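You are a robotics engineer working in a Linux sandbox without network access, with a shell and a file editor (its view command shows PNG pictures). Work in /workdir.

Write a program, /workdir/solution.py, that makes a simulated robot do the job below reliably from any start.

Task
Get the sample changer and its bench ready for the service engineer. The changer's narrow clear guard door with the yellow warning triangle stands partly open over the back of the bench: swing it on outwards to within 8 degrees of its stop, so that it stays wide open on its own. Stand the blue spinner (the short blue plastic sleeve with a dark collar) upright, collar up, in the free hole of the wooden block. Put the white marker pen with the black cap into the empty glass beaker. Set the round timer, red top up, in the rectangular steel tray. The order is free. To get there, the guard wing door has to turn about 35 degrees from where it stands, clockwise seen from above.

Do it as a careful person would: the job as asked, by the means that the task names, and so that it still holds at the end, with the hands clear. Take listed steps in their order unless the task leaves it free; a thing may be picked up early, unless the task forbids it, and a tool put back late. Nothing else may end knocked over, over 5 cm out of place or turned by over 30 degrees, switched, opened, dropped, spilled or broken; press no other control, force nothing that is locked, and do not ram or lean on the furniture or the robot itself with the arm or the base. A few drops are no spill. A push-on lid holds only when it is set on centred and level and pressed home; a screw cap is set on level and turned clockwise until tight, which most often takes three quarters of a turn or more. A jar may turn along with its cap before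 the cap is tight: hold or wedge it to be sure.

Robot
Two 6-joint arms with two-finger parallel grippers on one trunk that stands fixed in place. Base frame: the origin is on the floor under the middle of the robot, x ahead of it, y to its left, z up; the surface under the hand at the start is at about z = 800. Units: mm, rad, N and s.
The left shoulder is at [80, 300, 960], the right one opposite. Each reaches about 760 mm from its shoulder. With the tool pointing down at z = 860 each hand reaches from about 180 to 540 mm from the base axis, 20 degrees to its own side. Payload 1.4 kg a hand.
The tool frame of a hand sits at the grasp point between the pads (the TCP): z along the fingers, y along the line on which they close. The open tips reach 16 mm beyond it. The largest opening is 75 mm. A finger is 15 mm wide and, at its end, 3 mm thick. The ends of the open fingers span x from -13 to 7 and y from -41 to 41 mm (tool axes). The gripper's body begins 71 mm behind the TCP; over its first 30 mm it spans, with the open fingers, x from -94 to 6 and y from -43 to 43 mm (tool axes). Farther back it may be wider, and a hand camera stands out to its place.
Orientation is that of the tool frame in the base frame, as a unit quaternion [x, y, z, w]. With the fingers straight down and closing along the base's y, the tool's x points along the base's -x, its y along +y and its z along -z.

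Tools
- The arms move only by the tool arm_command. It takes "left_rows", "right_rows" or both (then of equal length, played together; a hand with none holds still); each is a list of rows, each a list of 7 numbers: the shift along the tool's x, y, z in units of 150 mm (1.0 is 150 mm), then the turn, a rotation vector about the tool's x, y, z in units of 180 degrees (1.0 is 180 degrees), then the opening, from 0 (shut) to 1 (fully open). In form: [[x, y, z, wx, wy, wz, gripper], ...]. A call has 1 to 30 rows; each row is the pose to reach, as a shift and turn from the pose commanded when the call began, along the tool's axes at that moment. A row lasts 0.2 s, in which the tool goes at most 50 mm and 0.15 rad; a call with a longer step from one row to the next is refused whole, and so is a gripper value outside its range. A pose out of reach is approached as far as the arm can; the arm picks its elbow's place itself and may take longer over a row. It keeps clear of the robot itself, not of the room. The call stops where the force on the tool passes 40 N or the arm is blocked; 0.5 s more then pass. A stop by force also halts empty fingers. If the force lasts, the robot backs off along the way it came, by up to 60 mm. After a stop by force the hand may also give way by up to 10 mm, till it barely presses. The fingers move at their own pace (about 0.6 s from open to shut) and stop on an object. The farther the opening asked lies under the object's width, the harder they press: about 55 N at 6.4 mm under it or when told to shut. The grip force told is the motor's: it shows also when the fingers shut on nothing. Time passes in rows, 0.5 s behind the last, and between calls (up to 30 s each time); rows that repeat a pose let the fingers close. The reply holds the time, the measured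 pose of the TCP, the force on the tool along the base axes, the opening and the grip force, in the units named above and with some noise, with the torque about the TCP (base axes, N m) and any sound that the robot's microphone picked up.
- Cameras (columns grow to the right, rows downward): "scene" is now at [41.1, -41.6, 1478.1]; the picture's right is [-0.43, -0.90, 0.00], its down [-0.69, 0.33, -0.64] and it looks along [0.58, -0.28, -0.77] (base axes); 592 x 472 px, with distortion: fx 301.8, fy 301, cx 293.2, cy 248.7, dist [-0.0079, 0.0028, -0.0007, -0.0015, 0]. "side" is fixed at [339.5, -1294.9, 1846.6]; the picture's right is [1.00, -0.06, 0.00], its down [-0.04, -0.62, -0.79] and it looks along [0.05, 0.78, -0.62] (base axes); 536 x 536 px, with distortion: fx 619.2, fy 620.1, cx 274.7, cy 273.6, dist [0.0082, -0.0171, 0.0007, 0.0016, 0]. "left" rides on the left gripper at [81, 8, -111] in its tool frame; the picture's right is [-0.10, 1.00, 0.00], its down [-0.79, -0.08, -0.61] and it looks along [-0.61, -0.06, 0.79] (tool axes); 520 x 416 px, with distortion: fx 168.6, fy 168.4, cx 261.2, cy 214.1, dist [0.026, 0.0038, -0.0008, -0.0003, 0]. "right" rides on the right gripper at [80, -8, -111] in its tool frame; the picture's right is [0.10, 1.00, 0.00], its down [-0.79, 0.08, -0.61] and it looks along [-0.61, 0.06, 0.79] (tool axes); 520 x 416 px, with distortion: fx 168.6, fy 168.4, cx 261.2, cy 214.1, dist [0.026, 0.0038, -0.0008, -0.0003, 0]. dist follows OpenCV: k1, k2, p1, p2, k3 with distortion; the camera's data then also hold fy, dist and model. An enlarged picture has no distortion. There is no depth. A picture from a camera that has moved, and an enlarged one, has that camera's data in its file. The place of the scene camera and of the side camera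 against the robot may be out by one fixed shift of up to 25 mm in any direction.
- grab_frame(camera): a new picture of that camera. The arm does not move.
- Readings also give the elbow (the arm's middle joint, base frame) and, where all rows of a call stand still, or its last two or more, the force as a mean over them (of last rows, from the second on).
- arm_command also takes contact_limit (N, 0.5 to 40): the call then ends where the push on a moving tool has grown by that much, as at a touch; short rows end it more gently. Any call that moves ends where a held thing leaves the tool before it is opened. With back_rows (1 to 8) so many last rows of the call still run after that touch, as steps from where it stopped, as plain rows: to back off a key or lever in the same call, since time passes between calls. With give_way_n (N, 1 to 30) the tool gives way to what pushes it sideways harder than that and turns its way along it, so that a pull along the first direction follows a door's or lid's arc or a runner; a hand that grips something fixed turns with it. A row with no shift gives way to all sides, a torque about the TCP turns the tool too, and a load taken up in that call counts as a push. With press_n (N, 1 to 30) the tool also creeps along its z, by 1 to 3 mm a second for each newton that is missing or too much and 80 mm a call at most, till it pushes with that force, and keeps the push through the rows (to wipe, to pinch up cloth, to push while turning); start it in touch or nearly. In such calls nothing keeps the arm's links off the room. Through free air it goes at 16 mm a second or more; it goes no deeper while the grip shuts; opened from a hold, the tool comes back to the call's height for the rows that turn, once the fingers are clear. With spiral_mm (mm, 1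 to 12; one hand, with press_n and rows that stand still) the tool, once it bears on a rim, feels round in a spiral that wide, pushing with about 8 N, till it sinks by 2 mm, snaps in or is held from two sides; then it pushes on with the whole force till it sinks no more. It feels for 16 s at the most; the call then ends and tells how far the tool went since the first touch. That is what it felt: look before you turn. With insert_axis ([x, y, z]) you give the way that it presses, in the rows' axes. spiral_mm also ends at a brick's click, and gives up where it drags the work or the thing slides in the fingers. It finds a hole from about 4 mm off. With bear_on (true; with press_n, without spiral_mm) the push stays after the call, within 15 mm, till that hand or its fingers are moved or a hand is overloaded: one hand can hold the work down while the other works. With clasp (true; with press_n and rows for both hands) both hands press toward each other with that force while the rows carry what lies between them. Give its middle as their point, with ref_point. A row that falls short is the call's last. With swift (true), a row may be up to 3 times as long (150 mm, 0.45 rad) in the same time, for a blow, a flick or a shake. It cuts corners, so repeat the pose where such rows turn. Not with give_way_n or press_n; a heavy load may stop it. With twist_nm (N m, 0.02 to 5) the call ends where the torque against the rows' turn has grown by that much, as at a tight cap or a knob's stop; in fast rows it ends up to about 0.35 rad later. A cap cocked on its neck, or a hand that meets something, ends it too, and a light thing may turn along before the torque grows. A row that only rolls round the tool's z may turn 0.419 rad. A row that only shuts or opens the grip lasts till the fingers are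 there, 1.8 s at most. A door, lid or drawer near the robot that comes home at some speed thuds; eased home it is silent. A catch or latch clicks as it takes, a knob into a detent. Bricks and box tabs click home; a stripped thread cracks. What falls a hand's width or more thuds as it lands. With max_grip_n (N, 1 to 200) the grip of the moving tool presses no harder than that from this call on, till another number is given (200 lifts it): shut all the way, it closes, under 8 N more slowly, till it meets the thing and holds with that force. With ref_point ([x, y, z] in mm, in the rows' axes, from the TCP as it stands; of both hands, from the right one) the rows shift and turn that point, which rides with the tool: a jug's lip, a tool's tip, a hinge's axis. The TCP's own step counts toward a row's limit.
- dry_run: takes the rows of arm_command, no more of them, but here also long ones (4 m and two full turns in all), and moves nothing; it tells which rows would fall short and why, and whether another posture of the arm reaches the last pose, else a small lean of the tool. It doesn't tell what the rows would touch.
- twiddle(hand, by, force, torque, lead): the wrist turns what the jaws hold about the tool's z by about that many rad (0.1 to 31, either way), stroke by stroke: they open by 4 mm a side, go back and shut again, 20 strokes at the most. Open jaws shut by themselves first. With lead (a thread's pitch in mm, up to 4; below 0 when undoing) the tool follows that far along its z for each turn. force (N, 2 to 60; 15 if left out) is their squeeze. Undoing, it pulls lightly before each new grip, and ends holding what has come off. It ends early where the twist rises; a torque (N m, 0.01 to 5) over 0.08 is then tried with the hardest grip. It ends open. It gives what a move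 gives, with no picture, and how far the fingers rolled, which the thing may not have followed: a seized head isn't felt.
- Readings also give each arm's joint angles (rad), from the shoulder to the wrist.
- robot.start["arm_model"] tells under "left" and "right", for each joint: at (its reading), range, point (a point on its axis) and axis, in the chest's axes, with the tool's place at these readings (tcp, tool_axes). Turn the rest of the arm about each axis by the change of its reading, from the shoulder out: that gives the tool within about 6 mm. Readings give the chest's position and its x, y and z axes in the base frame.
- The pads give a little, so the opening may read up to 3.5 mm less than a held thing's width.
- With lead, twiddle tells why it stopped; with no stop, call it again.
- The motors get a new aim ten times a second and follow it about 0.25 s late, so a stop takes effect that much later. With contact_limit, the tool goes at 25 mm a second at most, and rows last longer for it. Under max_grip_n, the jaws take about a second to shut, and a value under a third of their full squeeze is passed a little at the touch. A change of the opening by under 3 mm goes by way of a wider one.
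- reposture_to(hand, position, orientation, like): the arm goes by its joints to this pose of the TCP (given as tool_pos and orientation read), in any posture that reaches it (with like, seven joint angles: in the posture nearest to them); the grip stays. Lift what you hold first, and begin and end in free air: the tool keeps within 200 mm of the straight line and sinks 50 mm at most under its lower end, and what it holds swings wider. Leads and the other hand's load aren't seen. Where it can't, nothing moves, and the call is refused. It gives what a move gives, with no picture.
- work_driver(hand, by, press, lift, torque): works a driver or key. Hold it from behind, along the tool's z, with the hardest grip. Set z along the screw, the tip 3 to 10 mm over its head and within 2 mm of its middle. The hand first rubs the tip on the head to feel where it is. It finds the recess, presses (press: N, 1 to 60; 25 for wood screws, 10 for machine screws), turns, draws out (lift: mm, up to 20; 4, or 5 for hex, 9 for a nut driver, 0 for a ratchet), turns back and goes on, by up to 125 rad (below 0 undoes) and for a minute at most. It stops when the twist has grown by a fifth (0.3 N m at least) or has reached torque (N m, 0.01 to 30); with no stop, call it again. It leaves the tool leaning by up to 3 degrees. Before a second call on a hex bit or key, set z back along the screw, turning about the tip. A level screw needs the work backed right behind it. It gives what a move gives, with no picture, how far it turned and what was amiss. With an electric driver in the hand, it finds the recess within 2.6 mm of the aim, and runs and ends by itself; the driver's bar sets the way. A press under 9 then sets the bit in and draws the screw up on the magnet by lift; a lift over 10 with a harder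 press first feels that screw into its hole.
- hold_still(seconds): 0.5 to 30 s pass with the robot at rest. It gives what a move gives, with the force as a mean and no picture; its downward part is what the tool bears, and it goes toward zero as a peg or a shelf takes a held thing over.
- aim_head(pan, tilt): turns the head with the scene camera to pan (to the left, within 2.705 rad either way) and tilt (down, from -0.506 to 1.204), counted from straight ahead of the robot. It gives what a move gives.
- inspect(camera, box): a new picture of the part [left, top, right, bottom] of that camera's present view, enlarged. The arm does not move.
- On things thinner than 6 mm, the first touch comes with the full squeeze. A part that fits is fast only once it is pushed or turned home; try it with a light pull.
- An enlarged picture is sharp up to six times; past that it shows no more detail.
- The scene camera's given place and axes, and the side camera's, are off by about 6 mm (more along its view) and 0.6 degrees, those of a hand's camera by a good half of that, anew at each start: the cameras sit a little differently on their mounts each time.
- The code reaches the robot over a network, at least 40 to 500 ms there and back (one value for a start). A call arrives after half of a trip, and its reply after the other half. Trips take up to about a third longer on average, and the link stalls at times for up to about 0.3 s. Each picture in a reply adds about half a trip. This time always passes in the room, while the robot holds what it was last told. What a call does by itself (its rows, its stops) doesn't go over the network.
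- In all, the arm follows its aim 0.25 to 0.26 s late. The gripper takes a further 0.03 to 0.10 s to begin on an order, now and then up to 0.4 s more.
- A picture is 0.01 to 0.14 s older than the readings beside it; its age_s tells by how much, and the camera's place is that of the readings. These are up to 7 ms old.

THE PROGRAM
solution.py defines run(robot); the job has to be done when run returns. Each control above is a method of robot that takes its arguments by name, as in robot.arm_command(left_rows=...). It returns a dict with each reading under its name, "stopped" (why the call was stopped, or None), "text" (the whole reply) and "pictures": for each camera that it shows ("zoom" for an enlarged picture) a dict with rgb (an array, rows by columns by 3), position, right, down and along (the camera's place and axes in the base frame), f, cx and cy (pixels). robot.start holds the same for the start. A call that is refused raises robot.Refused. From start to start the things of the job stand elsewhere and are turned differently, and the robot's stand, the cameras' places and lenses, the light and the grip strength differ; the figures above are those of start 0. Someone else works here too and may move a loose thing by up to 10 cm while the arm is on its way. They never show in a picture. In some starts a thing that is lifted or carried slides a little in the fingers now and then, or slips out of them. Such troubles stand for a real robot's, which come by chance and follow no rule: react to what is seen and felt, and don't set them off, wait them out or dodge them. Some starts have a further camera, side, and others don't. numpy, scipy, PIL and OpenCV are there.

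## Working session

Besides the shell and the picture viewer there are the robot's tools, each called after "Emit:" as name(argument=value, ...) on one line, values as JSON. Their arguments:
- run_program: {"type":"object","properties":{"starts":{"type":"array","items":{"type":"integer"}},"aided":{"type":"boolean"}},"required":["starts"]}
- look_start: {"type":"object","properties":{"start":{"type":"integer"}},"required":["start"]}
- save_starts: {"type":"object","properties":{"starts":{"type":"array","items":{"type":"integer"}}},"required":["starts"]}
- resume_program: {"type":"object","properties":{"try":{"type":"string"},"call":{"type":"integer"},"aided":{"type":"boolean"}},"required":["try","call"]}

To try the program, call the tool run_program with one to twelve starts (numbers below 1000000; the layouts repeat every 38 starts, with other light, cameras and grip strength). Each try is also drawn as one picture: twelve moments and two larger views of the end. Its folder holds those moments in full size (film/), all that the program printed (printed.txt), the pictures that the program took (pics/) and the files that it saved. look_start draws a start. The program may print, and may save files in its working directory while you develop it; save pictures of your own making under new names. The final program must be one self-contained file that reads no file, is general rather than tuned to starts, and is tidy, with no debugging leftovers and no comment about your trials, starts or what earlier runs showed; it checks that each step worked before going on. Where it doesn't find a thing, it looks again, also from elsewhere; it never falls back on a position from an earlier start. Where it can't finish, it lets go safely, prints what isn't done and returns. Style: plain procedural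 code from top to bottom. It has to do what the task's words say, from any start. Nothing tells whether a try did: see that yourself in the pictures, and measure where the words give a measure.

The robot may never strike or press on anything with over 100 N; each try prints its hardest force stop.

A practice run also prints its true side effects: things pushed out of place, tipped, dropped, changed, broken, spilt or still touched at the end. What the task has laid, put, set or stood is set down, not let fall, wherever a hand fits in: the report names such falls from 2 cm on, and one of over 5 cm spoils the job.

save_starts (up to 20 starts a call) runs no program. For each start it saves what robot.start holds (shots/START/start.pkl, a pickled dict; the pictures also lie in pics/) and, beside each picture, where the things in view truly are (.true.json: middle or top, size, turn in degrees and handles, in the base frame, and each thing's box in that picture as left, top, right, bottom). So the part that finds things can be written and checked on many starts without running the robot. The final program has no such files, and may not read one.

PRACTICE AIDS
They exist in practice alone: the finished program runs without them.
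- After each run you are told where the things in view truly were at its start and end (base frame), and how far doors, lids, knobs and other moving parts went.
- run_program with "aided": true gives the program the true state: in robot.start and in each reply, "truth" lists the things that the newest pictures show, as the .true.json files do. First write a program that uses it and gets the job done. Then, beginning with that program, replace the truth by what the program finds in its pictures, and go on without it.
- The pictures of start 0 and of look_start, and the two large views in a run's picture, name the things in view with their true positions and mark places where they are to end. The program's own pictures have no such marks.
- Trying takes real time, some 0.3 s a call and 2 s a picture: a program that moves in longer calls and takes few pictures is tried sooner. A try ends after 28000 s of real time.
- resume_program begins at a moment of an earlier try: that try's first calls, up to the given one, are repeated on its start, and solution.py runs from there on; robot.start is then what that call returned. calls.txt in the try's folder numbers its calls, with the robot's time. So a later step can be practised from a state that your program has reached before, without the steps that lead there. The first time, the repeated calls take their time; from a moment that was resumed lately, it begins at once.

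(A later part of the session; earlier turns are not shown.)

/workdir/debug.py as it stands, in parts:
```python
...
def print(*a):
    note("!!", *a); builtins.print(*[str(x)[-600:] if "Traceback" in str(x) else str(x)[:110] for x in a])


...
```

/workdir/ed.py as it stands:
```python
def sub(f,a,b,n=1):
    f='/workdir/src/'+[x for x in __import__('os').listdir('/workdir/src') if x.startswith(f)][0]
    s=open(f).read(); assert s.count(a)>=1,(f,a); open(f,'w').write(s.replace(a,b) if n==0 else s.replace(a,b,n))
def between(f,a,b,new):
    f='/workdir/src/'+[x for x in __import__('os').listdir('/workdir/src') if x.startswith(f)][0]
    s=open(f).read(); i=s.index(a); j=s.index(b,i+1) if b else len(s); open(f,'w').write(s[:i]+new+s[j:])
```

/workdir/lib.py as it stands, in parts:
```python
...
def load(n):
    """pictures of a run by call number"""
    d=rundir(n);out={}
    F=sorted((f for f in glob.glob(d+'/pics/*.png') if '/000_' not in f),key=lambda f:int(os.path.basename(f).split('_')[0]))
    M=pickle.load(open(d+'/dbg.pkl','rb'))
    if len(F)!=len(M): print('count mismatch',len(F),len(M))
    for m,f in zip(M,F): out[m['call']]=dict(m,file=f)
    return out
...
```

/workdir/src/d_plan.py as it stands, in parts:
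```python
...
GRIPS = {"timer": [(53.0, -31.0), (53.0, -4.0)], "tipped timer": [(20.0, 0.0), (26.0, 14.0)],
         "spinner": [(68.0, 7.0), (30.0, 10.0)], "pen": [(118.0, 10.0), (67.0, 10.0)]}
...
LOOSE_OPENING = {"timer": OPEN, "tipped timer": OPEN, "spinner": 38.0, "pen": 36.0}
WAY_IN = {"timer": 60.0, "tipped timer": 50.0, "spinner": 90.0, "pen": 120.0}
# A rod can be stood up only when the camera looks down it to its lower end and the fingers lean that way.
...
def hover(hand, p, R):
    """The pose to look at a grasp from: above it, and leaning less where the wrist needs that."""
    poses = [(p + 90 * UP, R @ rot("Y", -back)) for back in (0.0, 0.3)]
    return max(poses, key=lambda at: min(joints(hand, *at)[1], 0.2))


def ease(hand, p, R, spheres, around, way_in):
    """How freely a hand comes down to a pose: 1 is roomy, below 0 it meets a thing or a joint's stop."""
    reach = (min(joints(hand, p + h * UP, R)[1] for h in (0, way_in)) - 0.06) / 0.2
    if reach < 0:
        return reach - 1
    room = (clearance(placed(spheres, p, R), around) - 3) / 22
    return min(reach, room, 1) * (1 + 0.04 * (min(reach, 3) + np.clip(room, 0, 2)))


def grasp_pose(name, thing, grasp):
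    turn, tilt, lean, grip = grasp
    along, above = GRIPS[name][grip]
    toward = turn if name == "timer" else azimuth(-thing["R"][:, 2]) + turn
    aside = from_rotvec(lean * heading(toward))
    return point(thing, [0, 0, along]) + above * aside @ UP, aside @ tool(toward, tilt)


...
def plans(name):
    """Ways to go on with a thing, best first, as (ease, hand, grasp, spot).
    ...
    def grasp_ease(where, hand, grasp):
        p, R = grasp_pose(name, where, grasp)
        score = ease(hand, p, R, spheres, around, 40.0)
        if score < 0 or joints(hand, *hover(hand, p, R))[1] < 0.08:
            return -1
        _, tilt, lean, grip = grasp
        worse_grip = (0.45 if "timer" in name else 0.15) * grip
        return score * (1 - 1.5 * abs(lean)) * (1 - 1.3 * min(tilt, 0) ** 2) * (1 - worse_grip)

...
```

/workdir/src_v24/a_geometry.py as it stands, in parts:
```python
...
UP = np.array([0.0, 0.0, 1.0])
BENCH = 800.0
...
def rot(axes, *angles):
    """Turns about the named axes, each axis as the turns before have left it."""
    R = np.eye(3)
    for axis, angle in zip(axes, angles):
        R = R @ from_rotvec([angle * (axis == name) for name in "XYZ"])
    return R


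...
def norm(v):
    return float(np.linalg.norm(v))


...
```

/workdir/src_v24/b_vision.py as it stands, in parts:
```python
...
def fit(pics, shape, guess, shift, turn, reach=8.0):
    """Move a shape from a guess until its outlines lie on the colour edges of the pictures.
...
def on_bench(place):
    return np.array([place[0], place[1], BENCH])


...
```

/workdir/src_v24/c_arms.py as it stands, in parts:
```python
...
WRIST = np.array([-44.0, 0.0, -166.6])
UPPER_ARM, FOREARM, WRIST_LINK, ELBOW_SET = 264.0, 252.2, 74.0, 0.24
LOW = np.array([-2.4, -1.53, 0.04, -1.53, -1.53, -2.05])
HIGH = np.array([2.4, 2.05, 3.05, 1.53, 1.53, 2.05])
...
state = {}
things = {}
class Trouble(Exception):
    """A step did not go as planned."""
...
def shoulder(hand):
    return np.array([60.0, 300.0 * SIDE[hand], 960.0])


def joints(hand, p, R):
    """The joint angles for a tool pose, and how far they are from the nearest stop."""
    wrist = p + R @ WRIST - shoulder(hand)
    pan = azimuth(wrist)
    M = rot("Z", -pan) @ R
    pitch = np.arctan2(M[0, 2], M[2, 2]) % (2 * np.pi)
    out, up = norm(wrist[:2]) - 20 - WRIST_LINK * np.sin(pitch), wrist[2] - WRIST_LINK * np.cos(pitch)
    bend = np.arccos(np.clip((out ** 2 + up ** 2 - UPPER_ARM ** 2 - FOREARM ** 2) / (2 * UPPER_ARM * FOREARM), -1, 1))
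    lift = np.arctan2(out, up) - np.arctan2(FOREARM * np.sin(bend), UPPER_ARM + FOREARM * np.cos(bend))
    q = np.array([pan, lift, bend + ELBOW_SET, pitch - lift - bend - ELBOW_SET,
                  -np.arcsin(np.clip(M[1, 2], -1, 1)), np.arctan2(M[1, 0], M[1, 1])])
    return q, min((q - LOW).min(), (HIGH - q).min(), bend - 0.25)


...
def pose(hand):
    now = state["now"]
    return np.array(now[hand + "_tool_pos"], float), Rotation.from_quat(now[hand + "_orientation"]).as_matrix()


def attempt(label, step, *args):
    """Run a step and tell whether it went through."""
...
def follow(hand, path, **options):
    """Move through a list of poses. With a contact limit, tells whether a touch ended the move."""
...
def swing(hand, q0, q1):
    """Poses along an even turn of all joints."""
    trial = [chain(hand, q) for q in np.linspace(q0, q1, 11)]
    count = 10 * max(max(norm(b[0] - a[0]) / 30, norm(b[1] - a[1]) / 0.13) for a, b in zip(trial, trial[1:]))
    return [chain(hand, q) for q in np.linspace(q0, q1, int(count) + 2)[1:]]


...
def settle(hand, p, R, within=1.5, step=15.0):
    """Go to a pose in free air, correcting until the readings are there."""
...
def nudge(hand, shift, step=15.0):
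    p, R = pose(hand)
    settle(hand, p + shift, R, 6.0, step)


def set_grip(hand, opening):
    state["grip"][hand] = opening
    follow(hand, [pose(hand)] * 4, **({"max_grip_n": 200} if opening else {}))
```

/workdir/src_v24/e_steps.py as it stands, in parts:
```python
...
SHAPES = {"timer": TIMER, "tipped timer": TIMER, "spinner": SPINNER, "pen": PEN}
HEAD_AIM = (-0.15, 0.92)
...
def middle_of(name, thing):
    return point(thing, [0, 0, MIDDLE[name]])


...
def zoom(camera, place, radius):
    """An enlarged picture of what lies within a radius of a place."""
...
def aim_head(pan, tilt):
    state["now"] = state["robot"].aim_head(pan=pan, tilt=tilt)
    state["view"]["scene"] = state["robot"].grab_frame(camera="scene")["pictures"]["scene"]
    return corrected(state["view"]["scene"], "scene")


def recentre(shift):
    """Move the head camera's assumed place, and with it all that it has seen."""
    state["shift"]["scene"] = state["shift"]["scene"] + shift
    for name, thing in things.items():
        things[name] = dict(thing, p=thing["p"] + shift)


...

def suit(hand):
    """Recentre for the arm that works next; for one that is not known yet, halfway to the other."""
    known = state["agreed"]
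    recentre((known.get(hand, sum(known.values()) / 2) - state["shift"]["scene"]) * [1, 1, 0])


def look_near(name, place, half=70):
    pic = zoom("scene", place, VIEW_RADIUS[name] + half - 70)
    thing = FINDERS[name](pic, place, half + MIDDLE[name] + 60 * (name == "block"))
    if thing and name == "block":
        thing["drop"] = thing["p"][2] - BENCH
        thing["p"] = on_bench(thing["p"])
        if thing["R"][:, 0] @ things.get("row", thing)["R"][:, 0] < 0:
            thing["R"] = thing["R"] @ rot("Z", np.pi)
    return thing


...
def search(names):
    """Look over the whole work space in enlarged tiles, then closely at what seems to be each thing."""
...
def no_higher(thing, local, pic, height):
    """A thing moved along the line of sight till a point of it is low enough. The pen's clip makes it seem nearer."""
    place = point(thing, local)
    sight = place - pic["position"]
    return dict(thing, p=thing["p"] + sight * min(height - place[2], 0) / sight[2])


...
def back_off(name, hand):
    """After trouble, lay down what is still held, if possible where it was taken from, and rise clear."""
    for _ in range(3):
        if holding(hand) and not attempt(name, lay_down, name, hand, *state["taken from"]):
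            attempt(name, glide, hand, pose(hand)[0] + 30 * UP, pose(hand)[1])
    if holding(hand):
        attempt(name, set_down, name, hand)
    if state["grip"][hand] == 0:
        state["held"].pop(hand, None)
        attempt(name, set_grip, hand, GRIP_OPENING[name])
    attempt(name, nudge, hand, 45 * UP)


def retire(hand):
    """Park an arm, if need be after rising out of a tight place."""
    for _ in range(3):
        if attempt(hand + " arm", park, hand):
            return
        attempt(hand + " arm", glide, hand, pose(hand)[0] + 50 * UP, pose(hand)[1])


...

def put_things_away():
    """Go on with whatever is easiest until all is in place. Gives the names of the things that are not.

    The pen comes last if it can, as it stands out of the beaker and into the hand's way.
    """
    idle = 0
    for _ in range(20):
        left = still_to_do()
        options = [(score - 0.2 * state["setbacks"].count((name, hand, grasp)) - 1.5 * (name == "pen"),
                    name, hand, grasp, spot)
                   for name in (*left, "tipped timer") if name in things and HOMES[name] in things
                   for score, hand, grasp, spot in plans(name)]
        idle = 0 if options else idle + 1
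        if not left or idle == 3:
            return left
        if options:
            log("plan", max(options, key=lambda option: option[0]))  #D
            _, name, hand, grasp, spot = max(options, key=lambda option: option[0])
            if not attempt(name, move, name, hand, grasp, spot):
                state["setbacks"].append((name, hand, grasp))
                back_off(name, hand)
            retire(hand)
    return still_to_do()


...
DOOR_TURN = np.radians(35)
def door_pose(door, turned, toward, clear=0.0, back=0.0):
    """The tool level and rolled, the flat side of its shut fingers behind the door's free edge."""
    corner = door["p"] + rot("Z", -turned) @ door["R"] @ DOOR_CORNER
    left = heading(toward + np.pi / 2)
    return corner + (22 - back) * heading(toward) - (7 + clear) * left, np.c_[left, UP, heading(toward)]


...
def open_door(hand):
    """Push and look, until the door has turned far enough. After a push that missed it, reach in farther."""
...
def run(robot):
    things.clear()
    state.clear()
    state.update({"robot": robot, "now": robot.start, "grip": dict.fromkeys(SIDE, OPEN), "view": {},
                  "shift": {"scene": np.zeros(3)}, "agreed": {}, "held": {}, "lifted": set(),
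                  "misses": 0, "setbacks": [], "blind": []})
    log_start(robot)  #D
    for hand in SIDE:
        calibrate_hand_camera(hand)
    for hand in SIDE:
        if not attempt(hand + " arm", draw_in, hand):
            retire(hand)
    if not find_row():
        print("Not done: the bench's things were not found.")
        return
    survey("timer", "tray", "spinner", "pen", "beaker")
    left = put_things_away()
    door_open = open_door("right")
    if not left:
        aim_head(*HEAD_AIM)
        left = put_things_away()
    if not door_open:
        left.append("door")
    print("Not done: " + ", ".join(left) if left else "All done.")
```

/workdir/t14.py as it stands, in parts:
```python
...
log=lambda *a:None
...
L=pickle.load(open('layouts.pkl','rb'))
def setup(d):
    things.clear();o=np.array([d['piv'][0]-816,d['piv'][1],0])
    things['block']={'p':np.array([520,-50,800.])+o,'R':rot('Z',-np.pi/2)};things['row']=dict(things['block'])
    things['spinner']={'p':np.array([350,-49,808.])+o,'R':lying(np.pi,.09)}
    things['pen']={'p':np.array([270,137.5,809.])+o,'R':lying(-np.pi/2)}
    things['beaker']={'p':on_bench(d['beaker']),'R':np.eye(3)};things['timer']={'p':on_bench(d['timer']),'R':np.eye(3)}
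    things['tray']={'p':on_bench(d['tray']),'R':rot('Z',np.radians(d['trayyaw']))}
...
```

```bash
cd /workdir && cat > t40.py <<'EOF'
import glob,re,numpy as np
def vec(s): return np.array([float(v) for v in s.split()])
out={}
for f in sorted(glob.glob('runs/0[12]*_start*/log.txt')):
    L=open(f).read().split('\n');last=None;k=0
    for l in L:
        m=re.search(r'mv . n\d+ to \[(.*?)\] err \[(.*?)\]',l)
        if m: last=vec(m.group(2))
        if '] far ' in l: k=0
        m=re.search(r'\] near (\w+(?: timer)?) .*\} \[(.*?)\]',l)
        if m:
            k+=1
            if k==2: out.setdefault(m.group(1),[]).append((float(np.linalg.norm((vec(m.group(2))-last)[:2])),f[5:18]))
for n,v in out.items():
    a=np.array([x[0] for x in v]);print(n,len(a),np.round(np.percentile(a,[50,90,97,100]),1),[(round(x,1),f) for x,f in sorted(v)[-6:]])
EOF
python3 t40.py; grep -c "out of reach" runs/02[34]*/log.txt | grep -v ":0"; python3 t14.py > plans_before.txt; cut -c1-200 plans_before.txt
```

```text
timer 105 [1.1 2.  2.4 6.2] [(2.2, '026_start99/l'), (2.3, '027_start110/'), (2.5, '019_start4/lo'), (2.6, '027_start99/l'), (2.7, '024_start350/'), (6.2, '024_start110/')]
spinner 130 [1.1 2.3 3.1 5.9] [(3.0, '024_start269/'), (3.1, '024_start471/'), (3.3, '017_start0/lo'), (3.7, '019_start28/l'), (4.7, '019_start4/lo'), (5.9, '019_start4/lo')]
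pen 133 [1.5 2.6 3.4 5.7] [(3.3, '024_start433/'), (3.4, '023_start30/l'), (3.4, '012_start4/lo'), (3.5, '012_start4/lo'), (4.1, '012_start4/lo'), (5.7, '023_start17/l')]
tipped timer 15 [1.4 2.3 2.5 2.7] [(1.8, '026_start44/l'), (2.0, '026_start220/'), (2.0, '026_start220/'), (2.3, '021_start29/l'), (2.3, '021_start1/lo'), (2.7, '027_start110/')]
runs/023_start17/log.txt:6
 0  | tim 0.84 r t165/0/0 g0 pl 0.92@22 | spi 0.57 r t180/0/0 g0 ->[ 28. -50.] az100 then spi 1.16 r t0/30/0 g0 pl 1.16@45 | pen 0.68 l t0/0/0 g0 ->[40.  0.] az110 then pen 1.13 r t0/30/0 g0 pl 1.18@8
 1  | tim 1.06 r t255/-17/0 g0 pl 1.18@-60 | spi 0.43 r t180/-17/0 g0 ->[-12. -50.] az-40 then spi 1.16 r t0/30/0 g0 pl 1.16@45 | pen 0.67 l t0/0/0 g0 ->[  0. -50.] az110 then pen 1.13 r t0/30/0 g0 pl
 2  | tim 1.04 r t270/-17/0 g0 pl 1.17@38 | spi 0.54 r t180/0/0 g0 ->[  68. -110.] az-40 then spi 1.16 r t0/30/0 g0 pl 1.16@45 | pen 1.12 l t0/30/0 g0 pl 1.18@30 0.7s
 3  | tim 1.06 r t255/-17/0 g0 pl 1.18@-68 | spi 0.17 r t180/-17/0 g0 ->[-12. -50.] az100 then spi 1.13 r t0/30/0 g0 pl 1.16@45 | pen 0.67 l t0/0/0 g0 ->[40. 50.] az50 then pen 1.14 l t0/30/0 g0 pl 1.
 4  | tim 1.06 r t195/-17/0 g0 pl 1.18@-15 | spi 0.17 r t180/0/-17 g0 ->[ 68. -50.] az-20 then spi 0.97 r t0/30/0 g0 pl 1.16@45 | pen 0.86 l t0/30/0 g0 pl 1.18@22 0.5s
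 5  | tim 0.98 r t105/0/0 g0 pl 0.98@8 | spi 0.54 r t180/0/0 g0 ->[  68. -110.] az-40 then spi 1.16 r t0/30/0 g0 pl 1.16@45 | pen 1.12 l t0/30/0 g0 pl 1.18@15 0.6s
 6  | tim 1.03 r t270/-17/0 g0 pl 1.18@8 | spi 0.40 r t180/0/0 g0 ->[  28. -110.] az-60 then spi 1.16 r t0/30/0 g0 pl 1.16@30 | pen 0.68 r t180/0/0 g0 ->[ 40. -50.] az130 then pen 1.17 r t0/30/0 g0 pl
 7  | tim 1.06 r t225/-17/0 g0 pl 1.17@45 | spi 0.61 l t180/0/0 g0 ->[28.  0.] az60 then spi 1.16 l t0/30/0 g0 pl 1.16@22 | pen 1.16 l t0/30/0 g0 pl 1.18@38 0.7s
 8  | tim 1.06 r t240/-17/0 g0 pl 1.18@-15 | spi 0.17 r t180/-17/0 g0 ->[-12. -50.] az100 then spi 1.13 r t0/30/0 g0 pl 1.16@45 | pen 0.67 r t180/0/0 g0 ->[ 40. -50.] az130 then pen 1.15 r t0/30/0 g0 
 9  | tim 1.06 r t165/-17/0 g0 pl 1.18@45 | spi 0.56 r t180/0/0 g0 ->[  28. -110.] az-60 then spi 1.16 r t0/30/0 g0 pl 1.16@45 | pen 0.67 l t0/0/0 g0 ->[40.  0.] az50 then pen 1.11 l t0/30/0 g0 pl 1.1
10  | tim 1.06 r t270/-17/0 g0 pl 1.17@15 | spi 0.56 r t180/0/0 g0 ->[  28. -110.] az-60 then spi 1.16 r t0/30/0 g0 pl 1.16@45 | pen 0.70 l t0/0/0 g0 ->[40.  0.] az130 then pen 1.17 r t0/30/0 g0 pl 1.
11  | tim 1.06 r t180/-17/0 g0 pl 1.17@-75 | spi 0.49 l t180/0/0 g0 ->[ 28. -50.] az60 then spi 1.15 l t0/30/0 g0 pl 1.16@22 | pen 1.16 l t0/30/0 g0 pl 1.18@30 0.6s
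12  | tim 1.02 r t270/-17/0 g0 pl 1.17@-98 | spi 0.56 r t180/0/0 g0 ->[  28. -110.] az-60 then spi 1.16 r t0/30/0 g0 pl 1.16@45 | pen 0.68 r t180/0/0 g0 ->[ 40. -50.] az130 then pen 1.18 r t0/30/0 g0 
13  | tim 1.06 r t135/-17/0 g0 pl 1.17@-22 | spi 0.49 r t180/-17/0 g0 ->[-12. -50.] az-40 then spi 1.16 r t0/30/0 g0 pl 1.16@45 | pen 0.70 l t0/0/0 g0 ->[0. 0.] az50 then pen 1.13 l t0/30/0 g0 pl 1.18
14  | tim 0.96 r t90/0/0 g0 pl 0.96@-22 | spi 0.56 r t180/0/0 g0 ->[  28. -110.] az-60 then spi 1.16 r t0/30/0 g0 pl 1.16@45 | pen 0.67 l t0/0/0 g0 ->[40.  0.] az50 then pen 1.11 l t0/30/0 g0 pl 1.18@
15  | tim 1.06 r t135/-17/0 g0 pl 1.18@-60 | spi 0.40 r t180/-17/0 g0 ->[-12. -50.] az-40 then spi 1.16 r t0/30/0 g0 pl 1.16@45 | pen 0.26 l t0/17/0 g0 ->[  0. 110.] az50 then pen 1.18 l t0/30/0 g0 pl
16  | tim 1.06 r t240/-17/0 g0 pl 1.17@8 | spi 0.54 r t180/0/0 g0 ->[  68. -110.] az-40 then spi 1.16 r t0/30/0 g0 pl 1.16@45 | pen 1.12 l t0/30/0 g0 pl 1.18@15 0.6s
17  | tim 0.97 r t135/0/0 g0 pl 0.97@30 | spi 0.56 r t180/0/0 g0 ->[  28. -110.] az-60 then spi 1.16 r t0/30/0 g0 pl 1.16@45 | pen 0.67 l t0/0/0 g0 ->[80. 50.] az50 then pen 1.17 l t0/30/0 g0 pl 1.18@
18  | tim 0.96 r t165/0/0 g0 pl 0.96@8 | spi 0.56 r t180/0/0 g0 ->[  28. -110.] az-60 then spi 1.16 r t0/30/0 g0 pl 1.16@45 | pen 0.67 l t0/0/0 g0 ->[40.  0.] az50 then pen 1.11 l t0/30/0 g0 pl 1.18@2
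19  | tim 0.98 r t165/0/0 g0 pl 0.98@-82 | spi 0.54 r t180/0/0 g0 ->[  68. -110.] az-40 then spi 1.16 r t0/30/0 g0 pl 1.16@45 | pen 1.12 l t0/30/0 g0 pl 1.18@15 0.6s
20  | tim 1.05 l t105/-17/0 g0 pl 1.13@-8 | spi 0.50 l t180/0/0 g0 ->[28.  0.] az60 then spi 0.95 l t0/30/0 g0 pl 0.95@15 | pen 1.16 l t0/30/0 g0 pl 1.18@38 0.4s
21  | tim 0.91 r t165/0/0 g0 pl 0.91@-68 | spi 0.56 r t180/0/0 g0 ->[  28. -110.] az-60 then spi 1.16 r t0/30/0 g0 pl 1.16@38 | pen 0.68 l t0/0/0 g0 ->[40.  0.] az130 then pen 1.17 r t0/30/0 g0 pl 1.1
22  | tim 1.06 r t165/-17/0 g0 pl 1.18@-68 | spi 0.17 l t180/-17/0 g0 ->[  68. -110.] az-20 then spi 1.14 r t0/30/0 g0 pl 1.16@45 | pen 1.16 l t0/30/0 g0 pl 1.18@22 0.6s
23  | tim 1.06 r t210/-17/0 g0 pl 1.18@22 | spi 0.60 r t180/0/0 g0 ->[-12. -50.] az-40 then spi 1.16 r t0/30/0 g0 pl 1.16@45 | pen 0.67 l t0/0/0 g0 ->[ 0. 50.] az70 then pen 1.12 l t0/30/0 g0 pl 1.18@
24  | tim 1.06 r t120/-17/0 g0 pl 1.18@-45 | spi 0.49 r t180/-17/0 g0 ->[-12. -50.] az-40 then spi 1.16 r t0/30/0 g0 pl 1.16@45 | pen 0.70 l t0/0/0 g0 ->[0. 0.] az50 then pen 1.13 l t0/30/0 g0 pl 1.18
25  | tim 1.06 r t255/-17/0 g0 pl 1.18@0 | spi 0.59 r t180/0/0 g0 ->[-12. -50.] az-40 then spi 1.14 r t0/30/0 g0 pl 1.16@45 | pen 0.71 r t180/0/0 g0 ->[0. 0.] az110 then pen 1.13 r t0/30/0 g0 pl 1.18@
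26  | tim 1.06 r t270/-17/0 g0 pl 1.17@-22 | spi 0.61 l t180/0/0 g0 ->[28.  0.] az60 then spi 1.16 l t0/30/0 g0 pl 1.16@22 | pen 1.16 l t0/30/0 g0 pl 1.18@30 0.6s
27  | tim 1.06 r t210/-17/0 g0 pl 1.18@68 | spi 0.17 l t180/-17/0 g0 ->[  68. -110.] az-20 then spi 1.14 r t0/30/0 g0 pl 1.16@45 | pen 1.16 l t0/30/0 g0 pl 1.18@22 0.6s
28  | tim 1.06 r t195/-17/0 g0 pl 1.14@-60 | spi 0.54 r t180/0/0 g0 ->[  68. -110.] az-40 then spi 1.16 r t0/30/0 g0 pl 1.16@45 | pen 1.12 l t0/30/0 g0 pl 1.18@38 0.8s
29  | tim 1.06 r t120/-17/0 g0 pl 1.18@38 | spi 0.59 r t180/0/0 g0 ->[-12. -50.] az-40 then spi 1.14 r t0/30/0 g0 pl 1.16@45 | pen 0.71 r t180/0/0 g0 ->[0. 0.] az110 then pen 1.13 r t0/30/0 g0 pl 1.13
30  | tim 1.06 r t165/-17/0 g0 pl 1.17@-30 | spi 0.56 r t180/0/0 g0 ->[  28. -110.] az-60 then spi 1.16 r t0/30/0 g0 pl 1.16@45 | pen 0.68 r t180/0/0 g0 ->[ 40. -50.] az130 then pen 1.18 r t0/30/0 g0 
31  | tim 0.92 r t150/0/0 g0 pl 0.92@-15 | spi 0.19 r t180/0/-17 g0 ->[ 68. -50.] az-20 then spi 0.95 r t0/30/0 g0 pl 1.16@45 | pen 0.86 l t0/30/0 g0 pl 1.18@8 0.6s
32  | tim 1.06 r t120/-17/0 g0 pl 1.17@0 | spi 0.49 r t180/-17/0 g0 ->[-12. -50.] az-40 then spi 1.14 r t0/30/0 g0 pl 1.16@45 | pen 0.70 r t180/0/0 g0 ->[0. 0.] az110 then pen 1.12 r t0/30/0 g0 pl 1.1
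33  | tim 1.05 r t255/-17/0 g0 pl 1.16@-105 | spi 0.60 r t180/0/0 g0 ->[-12. -50.] az-40 then spi 1.16 r t0/30/0 g0 pl 1.16@45 | pen 0.70 l t0/0/0 g0 ->[0. 0.] az50 then pen 1.13 l t0/30/0 g0 pl 1.18@
34  | tim 1.06 r t120/-17/0 g0 pl 1.17@0 | spi 0.17 r t180/-17/0 g0 ->[-12. -50.] az100 then spi 1.13 r t0/30/0 g0 pl 1.16@45 | pen 0.67 l t0/0/0 g0 ->[40. 50.] az70 then pen 1.12 l t0/30/0 g0 pl 1.18
35  | tim 1.06 r t270/-17/0 g0 pl 1.17@15 | spi 0.56 r t180/0/0 g0 ->[  28. -110.] az-60 then spi 1.16 r t0/30/0 g0 pl 1.16@45 | pen 0.67 l t0/0/0 g0 ->[40.  0.] az50 then pen 1.11 l t0/30/0 g0 pl 1.1
36  | tim 1.06 r t225/-17/0 g0 pl 1.17@-52 | spi 0.56 r t180/0/0 g0 ->[  28. -110.] az-60 then spi 1.16 r t0/30/0 g0 pl 1.16@45 | pen 0.69 l t0/0/0 g0 ->[40.  0.] az130 then pen 1.18 r t0/30/0 g0 pl 1
37  | tim 0.70 r t135/0/0 g0 pl 0.70@0 | spi 0.54 r t180/0/0 g0 ->[  68. -110.] az-40 then spi 1.16 r t0/30/0 g0 pl 1.16@45 | pen 1.12 l t0/30/0 g0 pl 1.18@22 0.7s
```

```bash
cd /workdir && cat > t41.py <<'EOF'
from t14 import *
d=L[11]
for y in (40,60,70,80,90,100,110,120):
    setup(d);things['timer']['p']=on_bench([372,y])
    P=plans('timer')
    print(y,[ (round(float(e),2),h,np.degrees(g[:2]).round().tolist(),g[3],s is not None and s['p'][:2].round().tolist()) for e,h,g,s in P[:2]], 'shift best',[(round(float(e),2),h,s['p'][:2].round().tolist()) for e,h,g,s in P if s is not None][:1])
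    p,R=grasp_pose('timer',things['timer'],(np.pi,-.3,0,0))
    print('    margins',[round(float(joints('right',p+h*UP,R)[1]),2) for h in (0,40,62,70,90)])
EOF
python3 t41.py; python3 - <<'EOF'
import pickle
s=pickle.load(open('/workdir/shots/0/start.pkl','rb'))
for j in s['arm_model']['right']['joints'] if 'joints' in s['arm_model']['right'] else s['arm_model']['right']: print(j)
EOF
```

```text
40 [(1.06, 'right', [195.0, -17.0], 0, False), (1.06, 'right', [210.0, -17.0], 0, False)] shift best []
    margins [0.74, 0.61, 0.53, 0.5, 0.43]
60 [(1.05, 'right', [255.0, -17.0], 0, False), (1.05, 'right', [270.0, -17.0], 0, False)] shift best []
    margins [0.68, 0.55, 0.47, 0.44, 0.36]
70 [(1.04, 'right', [270.0, -17.0], 0, False), (1.03, 'right', [255.0, -17.0], 0, False)] shift best []
    margins [0.65, 0.52, 0.44, 0.41, 0.33]
80 [(1.02, 'right', [270.0, -17.0], 0, False), (1.02, 'right', [285.0, -17.0], 0, False)] shift best []
    margins [0.62, 0.48, 0.4, 0.37, 0.28]
90 [(1.0, 'right', [285.0, -17.0], 0, False), (0.99, 'right', [300.0, -17.0], 0, False)] shift best []
    margins [0.57, 0.44, 0.36, 0.32, 0.23]
100 [(0.97, 'right', [300.0, -17.0], 0, False), (0.95, 'right', [285.0, -17.0], 0, False)] shift best []
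    margins [0.49, 0.37, 0.27, 0.23, 0.09]
110 [(0.5, 'right', [285.0, -17.0], 0, False), (0.41, 'right', [300.0, -17.0], 0, False)] shift best []
    margins [0.4, 0.26, 0.14, 0.08, -0.25]
120 [(0.61, 'left', [135.0, 0.0], 0, [350.0, 70.0]), (0.59, 'left', [135.0, 0.0], 0, [350.0, 10.0])] shift best [(0.61, 'left', [350.0, 70.0])]
    margins [0.29, 0.12, -0.08, -0.25, -0.25]
at
range
point
axis
slides
tcp
tool_axes
```

```bash
cd /workdir && cat > e22.py <<'EOF'
from ed import *
sub('c','''UPPER_ARM, FOREARM, WRIST_LINK, ELBOW_SET = 264.0, 252.2, 74.0, 0.24
''','''UPPER_ARM, FOREARM, WRIST_LINK, ELBOW_SET, STRETCH = 264.0, 252.2, 74.0, 0.24, 512.0
''')
sub('c','''"""The joint angles for a tool pose, and how far they are from the nearest stop."""''',
 '''"""The joint angles for a tool pose, and how far they are from a stop. 100 mm from full stretch count as 1 rad."""''')
sub('c','''(HIGH - q).min(), bend - 0.25)''','''(HIGH - q).min(), (STRETCH - np.hypot(out, up)) / 100)''')
sub('c','''def set_grip(hand, opening):''','''def rise(hand, height):
    """Go straight up or, where the joints do not allow that, lift the whole arm from the shoulder."""
    p, R = pose(hand)
    if joints(hand, p + height * UP, R)[1] > 0.02:
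        nudge(hand, height * UP)
    else:
        q = joints(hand, p, R)[0]
        follow(hand, swing(hand, q, q - [0, height / 400, 0, 0, 0, 0]))


def drift(hand):
    """From where the head camera puts things to where an arm finds them; for a new arm, halfway to the other's."""
    known = state["agreed"]
    return (known.get(hand, sum(known.values()) / 2) - state["shift"]["scene"]) * [1, 1, 0]


def set_grip(hand, opening):''')
sub('d','''WAY_IN = {''','''LOOK_FROM = {"timer": 70.0, "tipped timer": 70.0, "spinner": 40.0, "pen": 40.0}
WAY_IN = {''')
sub('d','''joints(hand, p + h * UP, R)[1] for h in (0, way_in))''','''joints(hand, p + drift(hand) + h * UP, R)[1] for h in (0, way_in))''')
sub('d','''spheres, around, 40.0)
        if score < 0 or joints(hand, *hover(hand, p, R))[1] < 0.08:''','''spheres, around, LOOK_FROM[name])
        if score < 0 or joints(hand, *hover(hand, p + drift(hand), R))[1] < 0.08:''')
between('e','def suit(hand):','def look_near(','')
EOF
python3 e22.py; cat ed.py; grep -n "suit\|def look_near" src/*.py; sed -n '/^def pick/,/^def let_go/p' src/e_steps.py
```

```text
def sub(f,a,b,n=1):
    f='/workdir/src/'+[x for x in __import__('os').listdir('/workdir/src') if x.startswith(f)][0]
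    s=open(f).read(); assert s.count(a)>=1,(f,a); open(f,'w').write(s.replace(a,b) if n==0 else s.replace(a,b,n))
def between(f,a,b,new):
    f='/workdir/src/'+[x for x in __import__('os').listdir('/workdir/src') if x.startswith(f)][0]
    s=open(f).read(); i=s.index(a); j=s.index(b,i+1) if b else len(s); open(f,'w').write(s[:i]+new+s[j:])
src/e_steps.py:69:def look_near(name, place, half=70):
src/e_steps.py:431:    suit(hand)
src/e_steps.py:567:    suit(hand)
def pick(name, hand, grasp):
    """Come over a thing, line up on it by the hand camera, grip it and lift it.

    If it is far from where it was seen, the head camera first tells whether it was moved or the cameras disagree.
    """
    set_grip(hand, OPEN)
    travel(hand, *hover(hand, *grasp_pose(name, things[name], grasp)))
    seen = find_from_above(name, hand)
    if not seen:
        raise Trouble("it is not where it was seen")
    grip_point = [0, 0, GRIPS[name][grasp[3]][0]]
    shift = (point(seen, grip_point) - point(things[name], grip_point)) * [1, 1, 0]
    log("far", name, seen, "shift", shift)  #D
    if norm(shift) > (28 if hand in state["agreed"] else 16):
        park(hand)
        survey(name)
        shift = (point(seen, grip_point) - point(things.get(name, seen), grip_point)) * [1, 1, 0]
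        agree(hand, shift * (norm(shift) < 50))
        return False
    agree(hand, shift)
    state["grip"][hand] = GRIP_OPENING[name]
    for height in (70, 62) if "timer" in name else (40, 32):
        p, R = grasp_pose(name, seen, grasp)
        settle(hand, p + height * UP, R, 2.5)
        pic = zoom(hand, middle_of(name, seen), 100 if name == "pen" else 60)
        again = fit([pic], SHAPES[name], seen, 8, (0.03, 0.03, 0.1))
        log("near", name, again, grasp_pose(name, again, grasp)[0] - p)  #D
        if again["score"] < 0.28:
            raise Trouble("it is not where it was seen")
        seen = no_higher(again, grip_point, pic, BENCH + 16) if name == "pen" else again
    p, R = grasp_pose(name, seen, grasp)
    settle(hand, p, R, 2.5 if "timer" in name else 2.0, 10.0)
    log_grasp(name, hand)  #D
    held = relative(seen, *pose(hand))
    set_grip(hand, 0.0)
    if not WIDTHS[name][0] < state["now"][hand + "_opening"] < WIDTHS[name][1]:
        raise Trouble("the grip missed")
    pinch = point(held, grip_point)
    R = turn_between(held["R"][:, 2], unit(held["R"][:, 2] * [1, 0, 1]))
    state["held"][hand] = {"p": pinch * [1, 0, 1] + R @ (held["p"] - pinch), "R": R @ held["R"]}
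    state.update({"in hand": name, "gripped at": grip_point[2], "taken from": pose(hand)})
    state["lifted"].add(name.split()[-1])
    things.pop(name)
    nudge(hand, 40 * UP)
    in_hand(name, hand, grab(hand))
    if norm(point(state["held"][hand], grip_point) - pinch) > SLIDE:
        set_down(name, hand)
        raise Trouble("it slid in the fingers")
    return True


def let_go(name, hand, away):
```

```bash
cd /workdir && cat > e23.py <<'EOF'
from ed import *
between('e','''    for height in (70, 62) if "timer"''','''    p, R = grasp_pose(name, seen, grasp)
    settle(hand, p, R, 2.5 if''','''    seen = line_up(name, hand, grasp, seen)
''')
sub('e','''def pick(name, hand, grasp):''','''def line_up(name, hand, grasp, seen):
    """Look at a thing from close by, twice at least, until the hand stands right over it. Gives its pose."""
    for look in range(4):
        p, R = grasp_pose(name, seen, grasp)
        above = p + (LOOK_FROM[name] - 8 * bool(look)) * UP
        if min(joints(hand, at, R)[1] for at in (p, above)) < 0:
            raise Trouble("it is out of reach")
        settle(hand, above, R, 2.5)
        pic = zoom(hand, middle_of(name, seen), 100 if name == "pen" else 60)
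        seen = fit([pic], SHAPES[name], seen, 8, (0.03, 0.03, 0.1))
        log("near", name, seen, grasp_pose(name, seen, grasp)[0] - p)  #D
        if seen["score"] < 0.28:
            raise Trouble("it is not where it was seen")
        if name == "pen":
            seen = no_higher(seen, [0, 0, GRIPS[name][grasp[3]][0]], pic, BENCH + 16)
        if look and norm((grasp_pose(name, seen, grasp)[0] - pose(hand)[0])[:2]) < 4.5:
            return seen
    raise Trouble("the hand did not line up")


def pick(name, hand, grasp):''')
sub('e','    suit(hand)\n','    recentre(drift(hand))\n',0)
sub('e','''            attempt(name, glide, hand, pose(hand)[0] + 30 * UP, pose(hand)[1])''','''            attempt(name, rise, hand, 30)''')
sub('e','''    attempt(name, nudge, hand, 45 * UP)''','''    attempt(name, rise, hand, 45)''')
sub('e','''        attempt(hand + " arm", glide, hand, pose(hand)[0] + 50 * UP, pose(hand)[1])''','''        attempt(hand + " arm", rise, hand, 50)''')
sub('e','''    left = put_things_away()
    door_open = open_door("right")
    if not left:
        aim_head(*HEAD_AIM)
        left = put_things_away()
''','''    put_things_away()
    door_open = open_door("right")
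    aim_head(*HEAD_AIM)
    left = put_things_away()
''')
EOF
python3 e23.py && sed -i 's/^def setup(d):/state.update(agreed={},shift={"scene":np.zeros(3)})\ndef setup(d):/' t14.py && python3 t14.py > plans_after.txt; diff <(sed 's/ [0-9.]*s$//' plans_before.txt) <(sed 's/ [0-9.]*s$//' plans_after.txt) | grep '^>' | wc -l; cut -c1-260 plans_after.txt; python3 t41.py
```

```text
23
 0  | tim 0.84 r t165/0/0 g0 pl 0.92@22 | spi 0.57 r t180/0/0 g0 ->[ 28. -50.] az100 then spi 1.16 r t0/30/0 g0 pl 1.16@45 | pen 0.68 l t0/0/0 g0 ->[40.  0.] az110 then pen 1.13 r t0/30/0 g0 pl 1.18@52 1.2s
 1  | tim 1.06 r t255/-17/0 g0 pl 1.18@-60 | spi 0.43 r t180/-17/0 g0 ->[-12. -50.] az-40 then spi 1.16 r t0/30/0 g0 pl 1.16@45 | pen 0.67 l t0/0/0 g0 ->[  0. -50.] az110 then pen 1.13 r t0/30/0 g0 pl 1.18@45 1.0s
 2  | tim 1.04 r t270/-17/0 g0 pl 1.17@38 | spi 0.54 r t180/0/0 g0 ->[  68. -110.] az-40 then spi 1.16 r t0/30/0 g0 pl 1.16@45 | pen 1.12 l t0/30/0 g0 pl 1.18@30 0.7s
 3  | tim 1.06 r t255/-17/0 g0 pl 1.18@-68 | spi 0.17 r t180/-17/0 g0 ->[-12. -50.] az100 then spi 1.13 r t0/30/0 g0 pl 1.16@45 | pen 0.67 l t0/0/0 g0 ->[40. 50.] az50 then pen 1.14 l t0/30/0 g0 pl 1.18@-15 1.0s
 4  | tim 1.06 r t225/-17/0 g0 pl 1.18@-15 | spi 0.16 r t180/0/-17 g0 ->[ 68. -50.] az-20 then spi 0.97 r t0/30/0 g0 pl 1.16@45 | pen 0.86 l t0/30/0 g0 pl 1.18@22 0.6s
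 5  | tim 0.98 r t105/0/0 g0 pl 0.98@8 | spi 0.54 r t180/0/0 g0 ->[  68. -110.] az-40 then spi 1.16 r t0/30/0 g0 pl 1.16@45 | pen 1.12 l t0/30/0 g0 pl 1.18@15 0.7s
 6  | tim 1.03 r t270/-17/0 g0 pl 1.18@8 | spi 0.40 r t180/0/0 g0 ->[  28. -110.] az-60 then spi 1.16 r t0/30/0 g0 pl 1.16@30 | pen 0.68 r t180/0/0 g0 ->[ 40. -50.] az130 then pen 1.17 r t0/30/0 g0 pl 1.18@60 1.1s
 7  | tim 1.06 r t225/-17/0 g0 pl 1.17@45 | spi 0.61 l t180/0/0 g0 ->[28.  0.] az60 then spi 1.16 l t0/30/0 g0 pl 1.16@22 | pen 1.16 l t0/30/0 g0 pl 1.18@38 0.7s
 8  | tim 1.06 r t240/-17/0 g0 pl 1.18@-15 | spi 0.17 r t180/-17/0 g0 ->[-12. -50.] az100 then spi 1.13 r t0/30/0 g0 pl 1.16@45 | pen 0.67 r t180/0/0 g0 ->[ 40. -50.] az130 then pen 1.15 r t0/30/0 g0 pl 1.18@68 1.2s
 9  | tim 1.06 r t165/-17/0 g0 pl 1.18@45 | spi 0.56 r t180/0/0 g0 ->[  28. -110.] az-60 then spi 1.16 r t0/30/0 g0 pl 1.16@45 | pen 0.67 l t0/0/0 g0 ->[40.  0.] az50 then pen 1.11 l t0/30/0 g0 pl 1.18@22 1.0s
10  | tim 1.06 r t270/-17/0 g0 pl 1.17@15 | spi 0.56 r t180/0/0 g0 ->[  28. -110.] az-60 then spi 1.16 r t0/30/0 g0 pl 1.16@45 | pen 0.68 l t0/0/0 g0 ->[40.  0.] az130 then pen 1.14 r t0/30/0 g0 pl 1.14@52 1.1s
11  | tim 1.06 r t225/-17/0 g0 pl 1.17@-75 | spi 0.49 l t180/0/0 g0 ->[ 28. -50.] az60 then spi 1.15 l t0/30/0 g0 pl 1.16@22 | pen 1.16 l t0/30/0 g0 pl 1.18@30 0.6s
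12  | tim 1.02 r t270/-17/0 g0 pl 1.17@-98 | spi 0.56 r t180/0/0 g0 ->[  28. -110.] az-60 then spi 1.16 r t0/30/0 g0 pl 1.16@45 | pen 0.68 r t180/0/0 g0 ->[ 40. -50.] az130 then pen 1.18 r t0/30/0 g0 pl 1.18@45 1.1s
13  | tim 1.06 r t150/-17/0 g0 pl 1.17@-22 | spi 0.49 r t180/-17/0 g0 ->[-12. -50.] az-40 then spi 1.16 r t0/30/0 g0 pl 1.16@45 | pen 0.70 l t0/0/0 g0 ->[0. 0.] az50 then pen 1.13 l t0/30/0 g0 pl 1.17@-38 1.1s
14  | tim 0.96 r t90/0/0 g0 pl 0.96@-22 | spi 0.56 r t180/0/0 g0 ->[  28. -110.] az-60 then spi 1.16 r t0/30/0 g0 pl 1.16@45 | pen 0.67 l t0/0/0 g0 ->[40.  0.] az50 then pen 1.11 l t0/30/0 g0 pl 1.18@15 1.3s
15  | tim 1.06 r t150/-17/0 g0 pl 1.18@-60 | spi 0.40 r t180/-17/0 g0 ->[-12. -50.] az-40 then spi 1.16 r t0/30/0 g0 pl 1.16@45 | pen 0.26 l t0/17/0 g0 ->[  0. 110.] az50 then pen 1.18 l t0/30/0 g0 pl 1.18@0 0.9s
16  | tim 1.06 r t240/-17/0 g0 pl 1.17@8 | spi 0.54 r t180/0/0 g0 ->[  68. -110.] az-40 then spi 1.16 r t0/30/0 g0 pl 1.16@45 | pen 1.12 l t0/30/0 g0 pl 1.18@15 0.6s
17  | tim 0.97 r t135/0/0 g0 pl 0.97@30 | spi 0.56 r t180/0/0 g0 ->[  28. -110.] az-60 then spi 1.16 r t0/30/0 g0 pl 1.16@45 | pen 0.67 l t0/0/0 g0 ->[80. 50.] az50 then pen 1.17 l t0/30/0 g0 pl 1.18@-52 1.0s
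18  | tim 0.96 r t165/0/0 g0 pl 0.96@8 | spi 0.56 r t180/0/0 g0 ->[  28. -110.] az-60 then spi 1.16 r t0/30/0 g0 pl 1.16@45 | pen 0.67 l t0/0/0 g0 ->[40.  0.] az50 then pen 1.11 l t0/30/0 g0 pl 1.18@22 1.1s
19  | tim 0.98 r t165/0/0 g0 pl 0.98@-82 | spi 0.54 r t180/0/0 g0 ->[  68. -110.] az-40 then spi 1.16 r t0/30/0 g0 pl 1.16@45 | pen 1.12 l t0/30/0 g0 pl 1.18@15 0.6s
20  | tim 1.05 l t105/-17/0 g0 pl 1.11@-8 | spi 0.50 l t180/0/0 g0 ->[28.  0.] az60 then spi 0.95 l t0/30/0 g0 pl 0.95@15 | pen 1.16 l t0/30/0 g0 pl 1.18@38 0.5s
21  | tim 0.91 r t165/0/0 g0 pl 0.91@-68 | spi 0.56 r t180/0/0 g0 ->[  28. -110.] az-60 then spi 1.16 r t0/30/0 g0 pl 1.16@38 | pen 0.68 l t0/0/0 g0 ->[40.  0.] az130 then pen 1.15 r t0/30/0 g0 pl 1.15@52 1.1s
22  | tim 1.06 r t180/-17/0 g0 pl 1.18@-68 | spi 0.17 l t180/-17/0 g0 ->[  68. -110.] az-20 then spi 1.14 r t0/30/0 g0 pl 1.16@45 | pen 1.16 l t0/30/0 g0 pl 1.18@22 0.6s
23  | tim 1.06 r t210/-17/0 g0 pl 1.18@22 | spi 0.60 r t180/0/0 g0 ->[-12. -50.] az-40 then spi 1.16 r t0/30/0 g0 pl 1.16@45 | pen 0.67 l t0/0/0 g0 ->[ 0. 50.] az70 then pen 1.12 l t0/30/0 g0 pl 1.18@8 1.1s
24  | tim 1.06 r t135/-17/0 g0 pl 1.18@-45 | spi 0.49 r t180/-17/0 g0 ->[-12. -50.] az-40 then spi 1.16 r t0/30/0 g0 pl 1.16@45 | pen 0.70 l t0/0/0 g0 ->[0. 0.] az50 then pen 1.13 l t0/30/0 g0 pl 1.16@-38 1.0s
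25  | tim 1.06 r t255/-17/0 g0 pl 1.18@0 | spi 0.59 r t180/0/0 g0 ->[-12. -50.] az-40 then spi 1.14 r t0/30/0 g0 pl 1.16@45 | pen 0.71 r t180/0/0 g0 ->[0. 0.] az110 then pen 1.13 r t0/30/0 g0 pl 1.14@45 1.1s
26  | tim 1.05 r t255/-17/0 g0 pl 1.17@-22 | spi 0.61 l t180/0/0 g0 ->[28.  0.] az60 then spi 1.16 l t0/30/0 g0 pl 1.16@22 | pen 1.16 l t0/30/0 g0 pl 1.18@30 0.6s
27  | tim 1.06 r t225/-17/0 g0 pl 1.18@68 | spi 0.17 l t180/-17/0 g0 ->[  68. -110.] az-20 then spi 1.14 r t0/30/0 g0 pl 1.16@45 | pen 1.16 l t0/30/0 g0 pl 1.18@22 0.6s
28  | tim 1.06 r t195/-17/0 g0 pl 1.14@-60 | spi 0.54 r t180/0/0 g0 ->[  68. -110.] az-40 then spi 1.16 r t0/30/0 g0 pl 1.16@45 | pen 1.12 l t0/30/0 g0 pl 1.18@38 0.7s
29  | tim 1.06 r t150/-17/0 g0 pl 1.18@38 | spi 0.59 r t180/0/0 g0 ->[-12. -50.] az-40 then spi 1.14 r t0/30/0 g0 pl 1.16@45 | pen 0.65 r t180/0/0 g0 ->[0. 0.] az110 then pen 1.04 r t0/30/0 g0 pl 1.04@52 1.1s
30  | tim 1.06 r t165/-17/0 g0 pl 1.17@-30 | spi 0.56 r t180/0/0 g0 ->[  28. -110.] az-60 then spi 1.16 r t0/30/0 g0 pl 1.16@45 | pen 0.68 r t180/0/0 g0 ->[ 40. -50.] az130 then pen 1.18 r t0/30/0 g0 pl 1.18@52 1.1s
31  | tim 0.92 r t150/0/0 g0 pl 0.92@-15 | spi 0.19 r t180/0/-17 g0 ->[ 68. -50.] az-20 then spi 0.95 r t0/30/0 g0 pl 1.16@45 | pen 0.86 l t0/30/0 g0 pl 1.18@8 0.6s
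32  | tim 1.06 r t135/-17/0 g0 pl 1.17@0 | spi 0.49 r t180/-17/0 g0 ->[-12. -50.] az-40 then spi 1.14 r t0/30/0 g0 pl 1.16@45 | pen 0.70 r t180/0/0 g0 ->[0. 0.] az110 then pen 1.12 r t0/30/0 g0 pl 1.18@68 1.1s
33  | tim 1.05 r t255/-17/0 g0 pl 1.16@-105 | spi 0.60 r t180/0/0 g0 ->[-12. -50.] az-40 then spi 1.16 r t0/30/0 g0 pl 1.16@45 | pen 0.70 l t0/0/0 g0 ->[0. 0.] az50 then pen 1.13 l t0/30/0 g0 pl 1.18@30 1.0s
34  | tim 1.06 r t135/-17/0 g0 pl 1.17@0 | spi 0.17 r t180/-17/0 g0 ->[-12. -50.] az100 then spi 1.13 r t0/30/0 g0 pl 1.16@45 | pen 0.67 l t0/0/0 g0 ->[40. 50.] az70 then pen 1.12 l t0/30/0 g0 pl 1.18@-22 1.2s
35  | tim 1.06 r t270/-17/0 g0 pl 1.17@15 | spi 0.56 r t180/0/0 g0 ->[  28. -110.] az-60 then spi 1.16 r t0/30/0 g0 pl 1.16@45 | pen 0.67 l t0/0/0 g0 ->[40.  0.] az50 then pen 1.11 l t0/30/0 g0 pl 1.18@22 1.2s
36  | tim 1.06 r t225/-17/0 g0 pl 1.17@-52 | spi 0.56 r t180/0/0 g0 ->[  28. -110.] az-60 then spi 1.16 r t0/30/0 g0 pl 1.16@45 | pen 0.67 l t0/0/0 g0 ->[40.  0.] az130 then pen 1.14 r t0/30/0 g0 pl 1.14@60 1.3s
37  | tim 0.70 r t135/0/0 g0 pl 0.70@0 | spi 0.54 r t180/0/0 g0 ->[  68. -110.] az-40 then spi 1.16 r t0/30/0 g0 pl 1.16@45 | pen 1.12 l t0/30/0 g0 pl 1.18@22 0.7s
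40 [(1.05, 'right', [225.0, -17.0], 0, False), (1.05, 'right', [240.0, -17.0], 0, False)] shift best []
    margins [0.74, 0.61, 0.53, 0.5, 0.43]
60 [(1.02, 'right', [270.0, -17.0], 0, False), (1.02, 'right', [255.0, -17.0], 0, False)] shift best []
    margins [0.62, 0.51, 0.43, 0.4, 0.33]
70 [(1.0, 'right', [270.0, -17.0], 0, False), (1.0, 'right', [285.0, -17.0], 0, False)] shift best []
    margins [0.54, 0.43, 0.36, 0.33, 0.25]
80 [(0.97, 'right', [270.0, -17.0], 0, False), (0.92, 'right', [255.0, -17.0], 0, False)] shift best []
    margins [0.47, 0.36, 0.28, 0.26, 0.18]
90 [(0.79, 'right', [270.0, -17.0], 0, False), (0.56, 'right', [180.0, -17.0], 0, False)] shift best []
    margins [0.39, 0.28, 0.21, 0.18, 0.11]
100 [(0.62, 'left', [90.0, 0.0], 0, [350.0, 50.0]), (0.61, 'left', [135.0, 0.0], 0, [350.0, 50.0])] shift best [(0.62, 'left', [350.0, 50.0])]
    margins [0.31, 0.2, 0.13, 0.11, 0.03]
110 [(0.6, 'left', [135.0, 0.0], 0, [350.0, 60.0]), (0.6, 'left', [135.0, 0.0], 0, [310.0, 60.0])] shift best [(0.6, 'left', [350.0, 60.0])]
    margins [0.23, 0.12, 0.06, 0.03, -0.04]
120 [(0.59, 'left', [135.0, 0.0], 0, [350.0, 70.0]), (0.58, 'left', [135.0, 0.0], 0, [350.0, 10.0])] shift best [(0.59, 'left', [350.0, 70.0])]
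    margins [0.15, 0.05, -0.02, -0.05, -0.12]
```

```bash
cd /workdir && cat > t42.py <<'EOF'
from t14 import *
exec(open('src/e_steps.py').read())
print(sorted({tuple(np.round(d['piv'][:2]).tolist()) for d in L}))
for piv in sorted({tuple(np.round(d['piv'][:2]).tolist()) for d in L}):
  for off in ([0,0],[20,15],[-20,-15]):
    door={'p':np.array([piv[0]+off[0],piv[1]+off[1],0.]),'R':rot('Z',np.radians(-90-25))}
    # door azimuth from logs
    door['R']=rot('Z',np.radians(float(sys.argv[1])))
    m=lambda t:min(joints('right',*door_pose(door,tu,t,c))[1] for tu,c in((0,35),(0,0),(DOOR_TURN,0)))
    t=max(np.radians(np.arange(24,0,-3)),key=lambda t:min(m(t),.15))
    print(piv,off,round(np.degrees(t)),round(m(t),2))
EOF
grep -h "\] door" runs/024_start*/log.txt | head -12 | cut -c1-120
```

```text
[244 280] door {p [815.5   7.2   0. ] x [-29.5 -49.1   0. ] z [ 0.   0.  57.3] s 0.91}
[244 280] door 24.00 0.48
[260 317] door {p [815.5   8.7   0. ] x [-52.3 -23.3   0. ] z [ 0.   0.  57.3] s 0.80} 35.00
[221 267] door {p [818.  15.   0.] x [-29.5 -49.1   0. ] z [ 0.   0.  57.3] s 0.88}
[221 267] door 24.00 0.48
[237 306] door {p [818.   16.5   0. ] x [-52.3 -23.3   0. ] z [ 0.   0.  57.3] s 0.85} 35.00
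[208 234] door {p [817.2  99.9   0. ] x [-30.4 -48.6   0. ] z [ 0.   0.  57.3] s 0.83}
[208 234] door 24.00 0.48
[223 274] door {p [818.7 102.9   0. ] x [-52.3 -23.3   0. ] z [ 0.   0.  57.3] s 0.88} 34.00
[221 361] door {p [815.   -1.4   0. ] x [-30.4 -48.6   0. ] z [ 0.   0.  57.3] s 0.93}
[221 361] door 24.00 0.48
[237 409] door {p [816.5   0.1   0. ] x [-52.7 -22.4   0. ] z [ 0.   0.  57.3] s 0.85} 35.00
```

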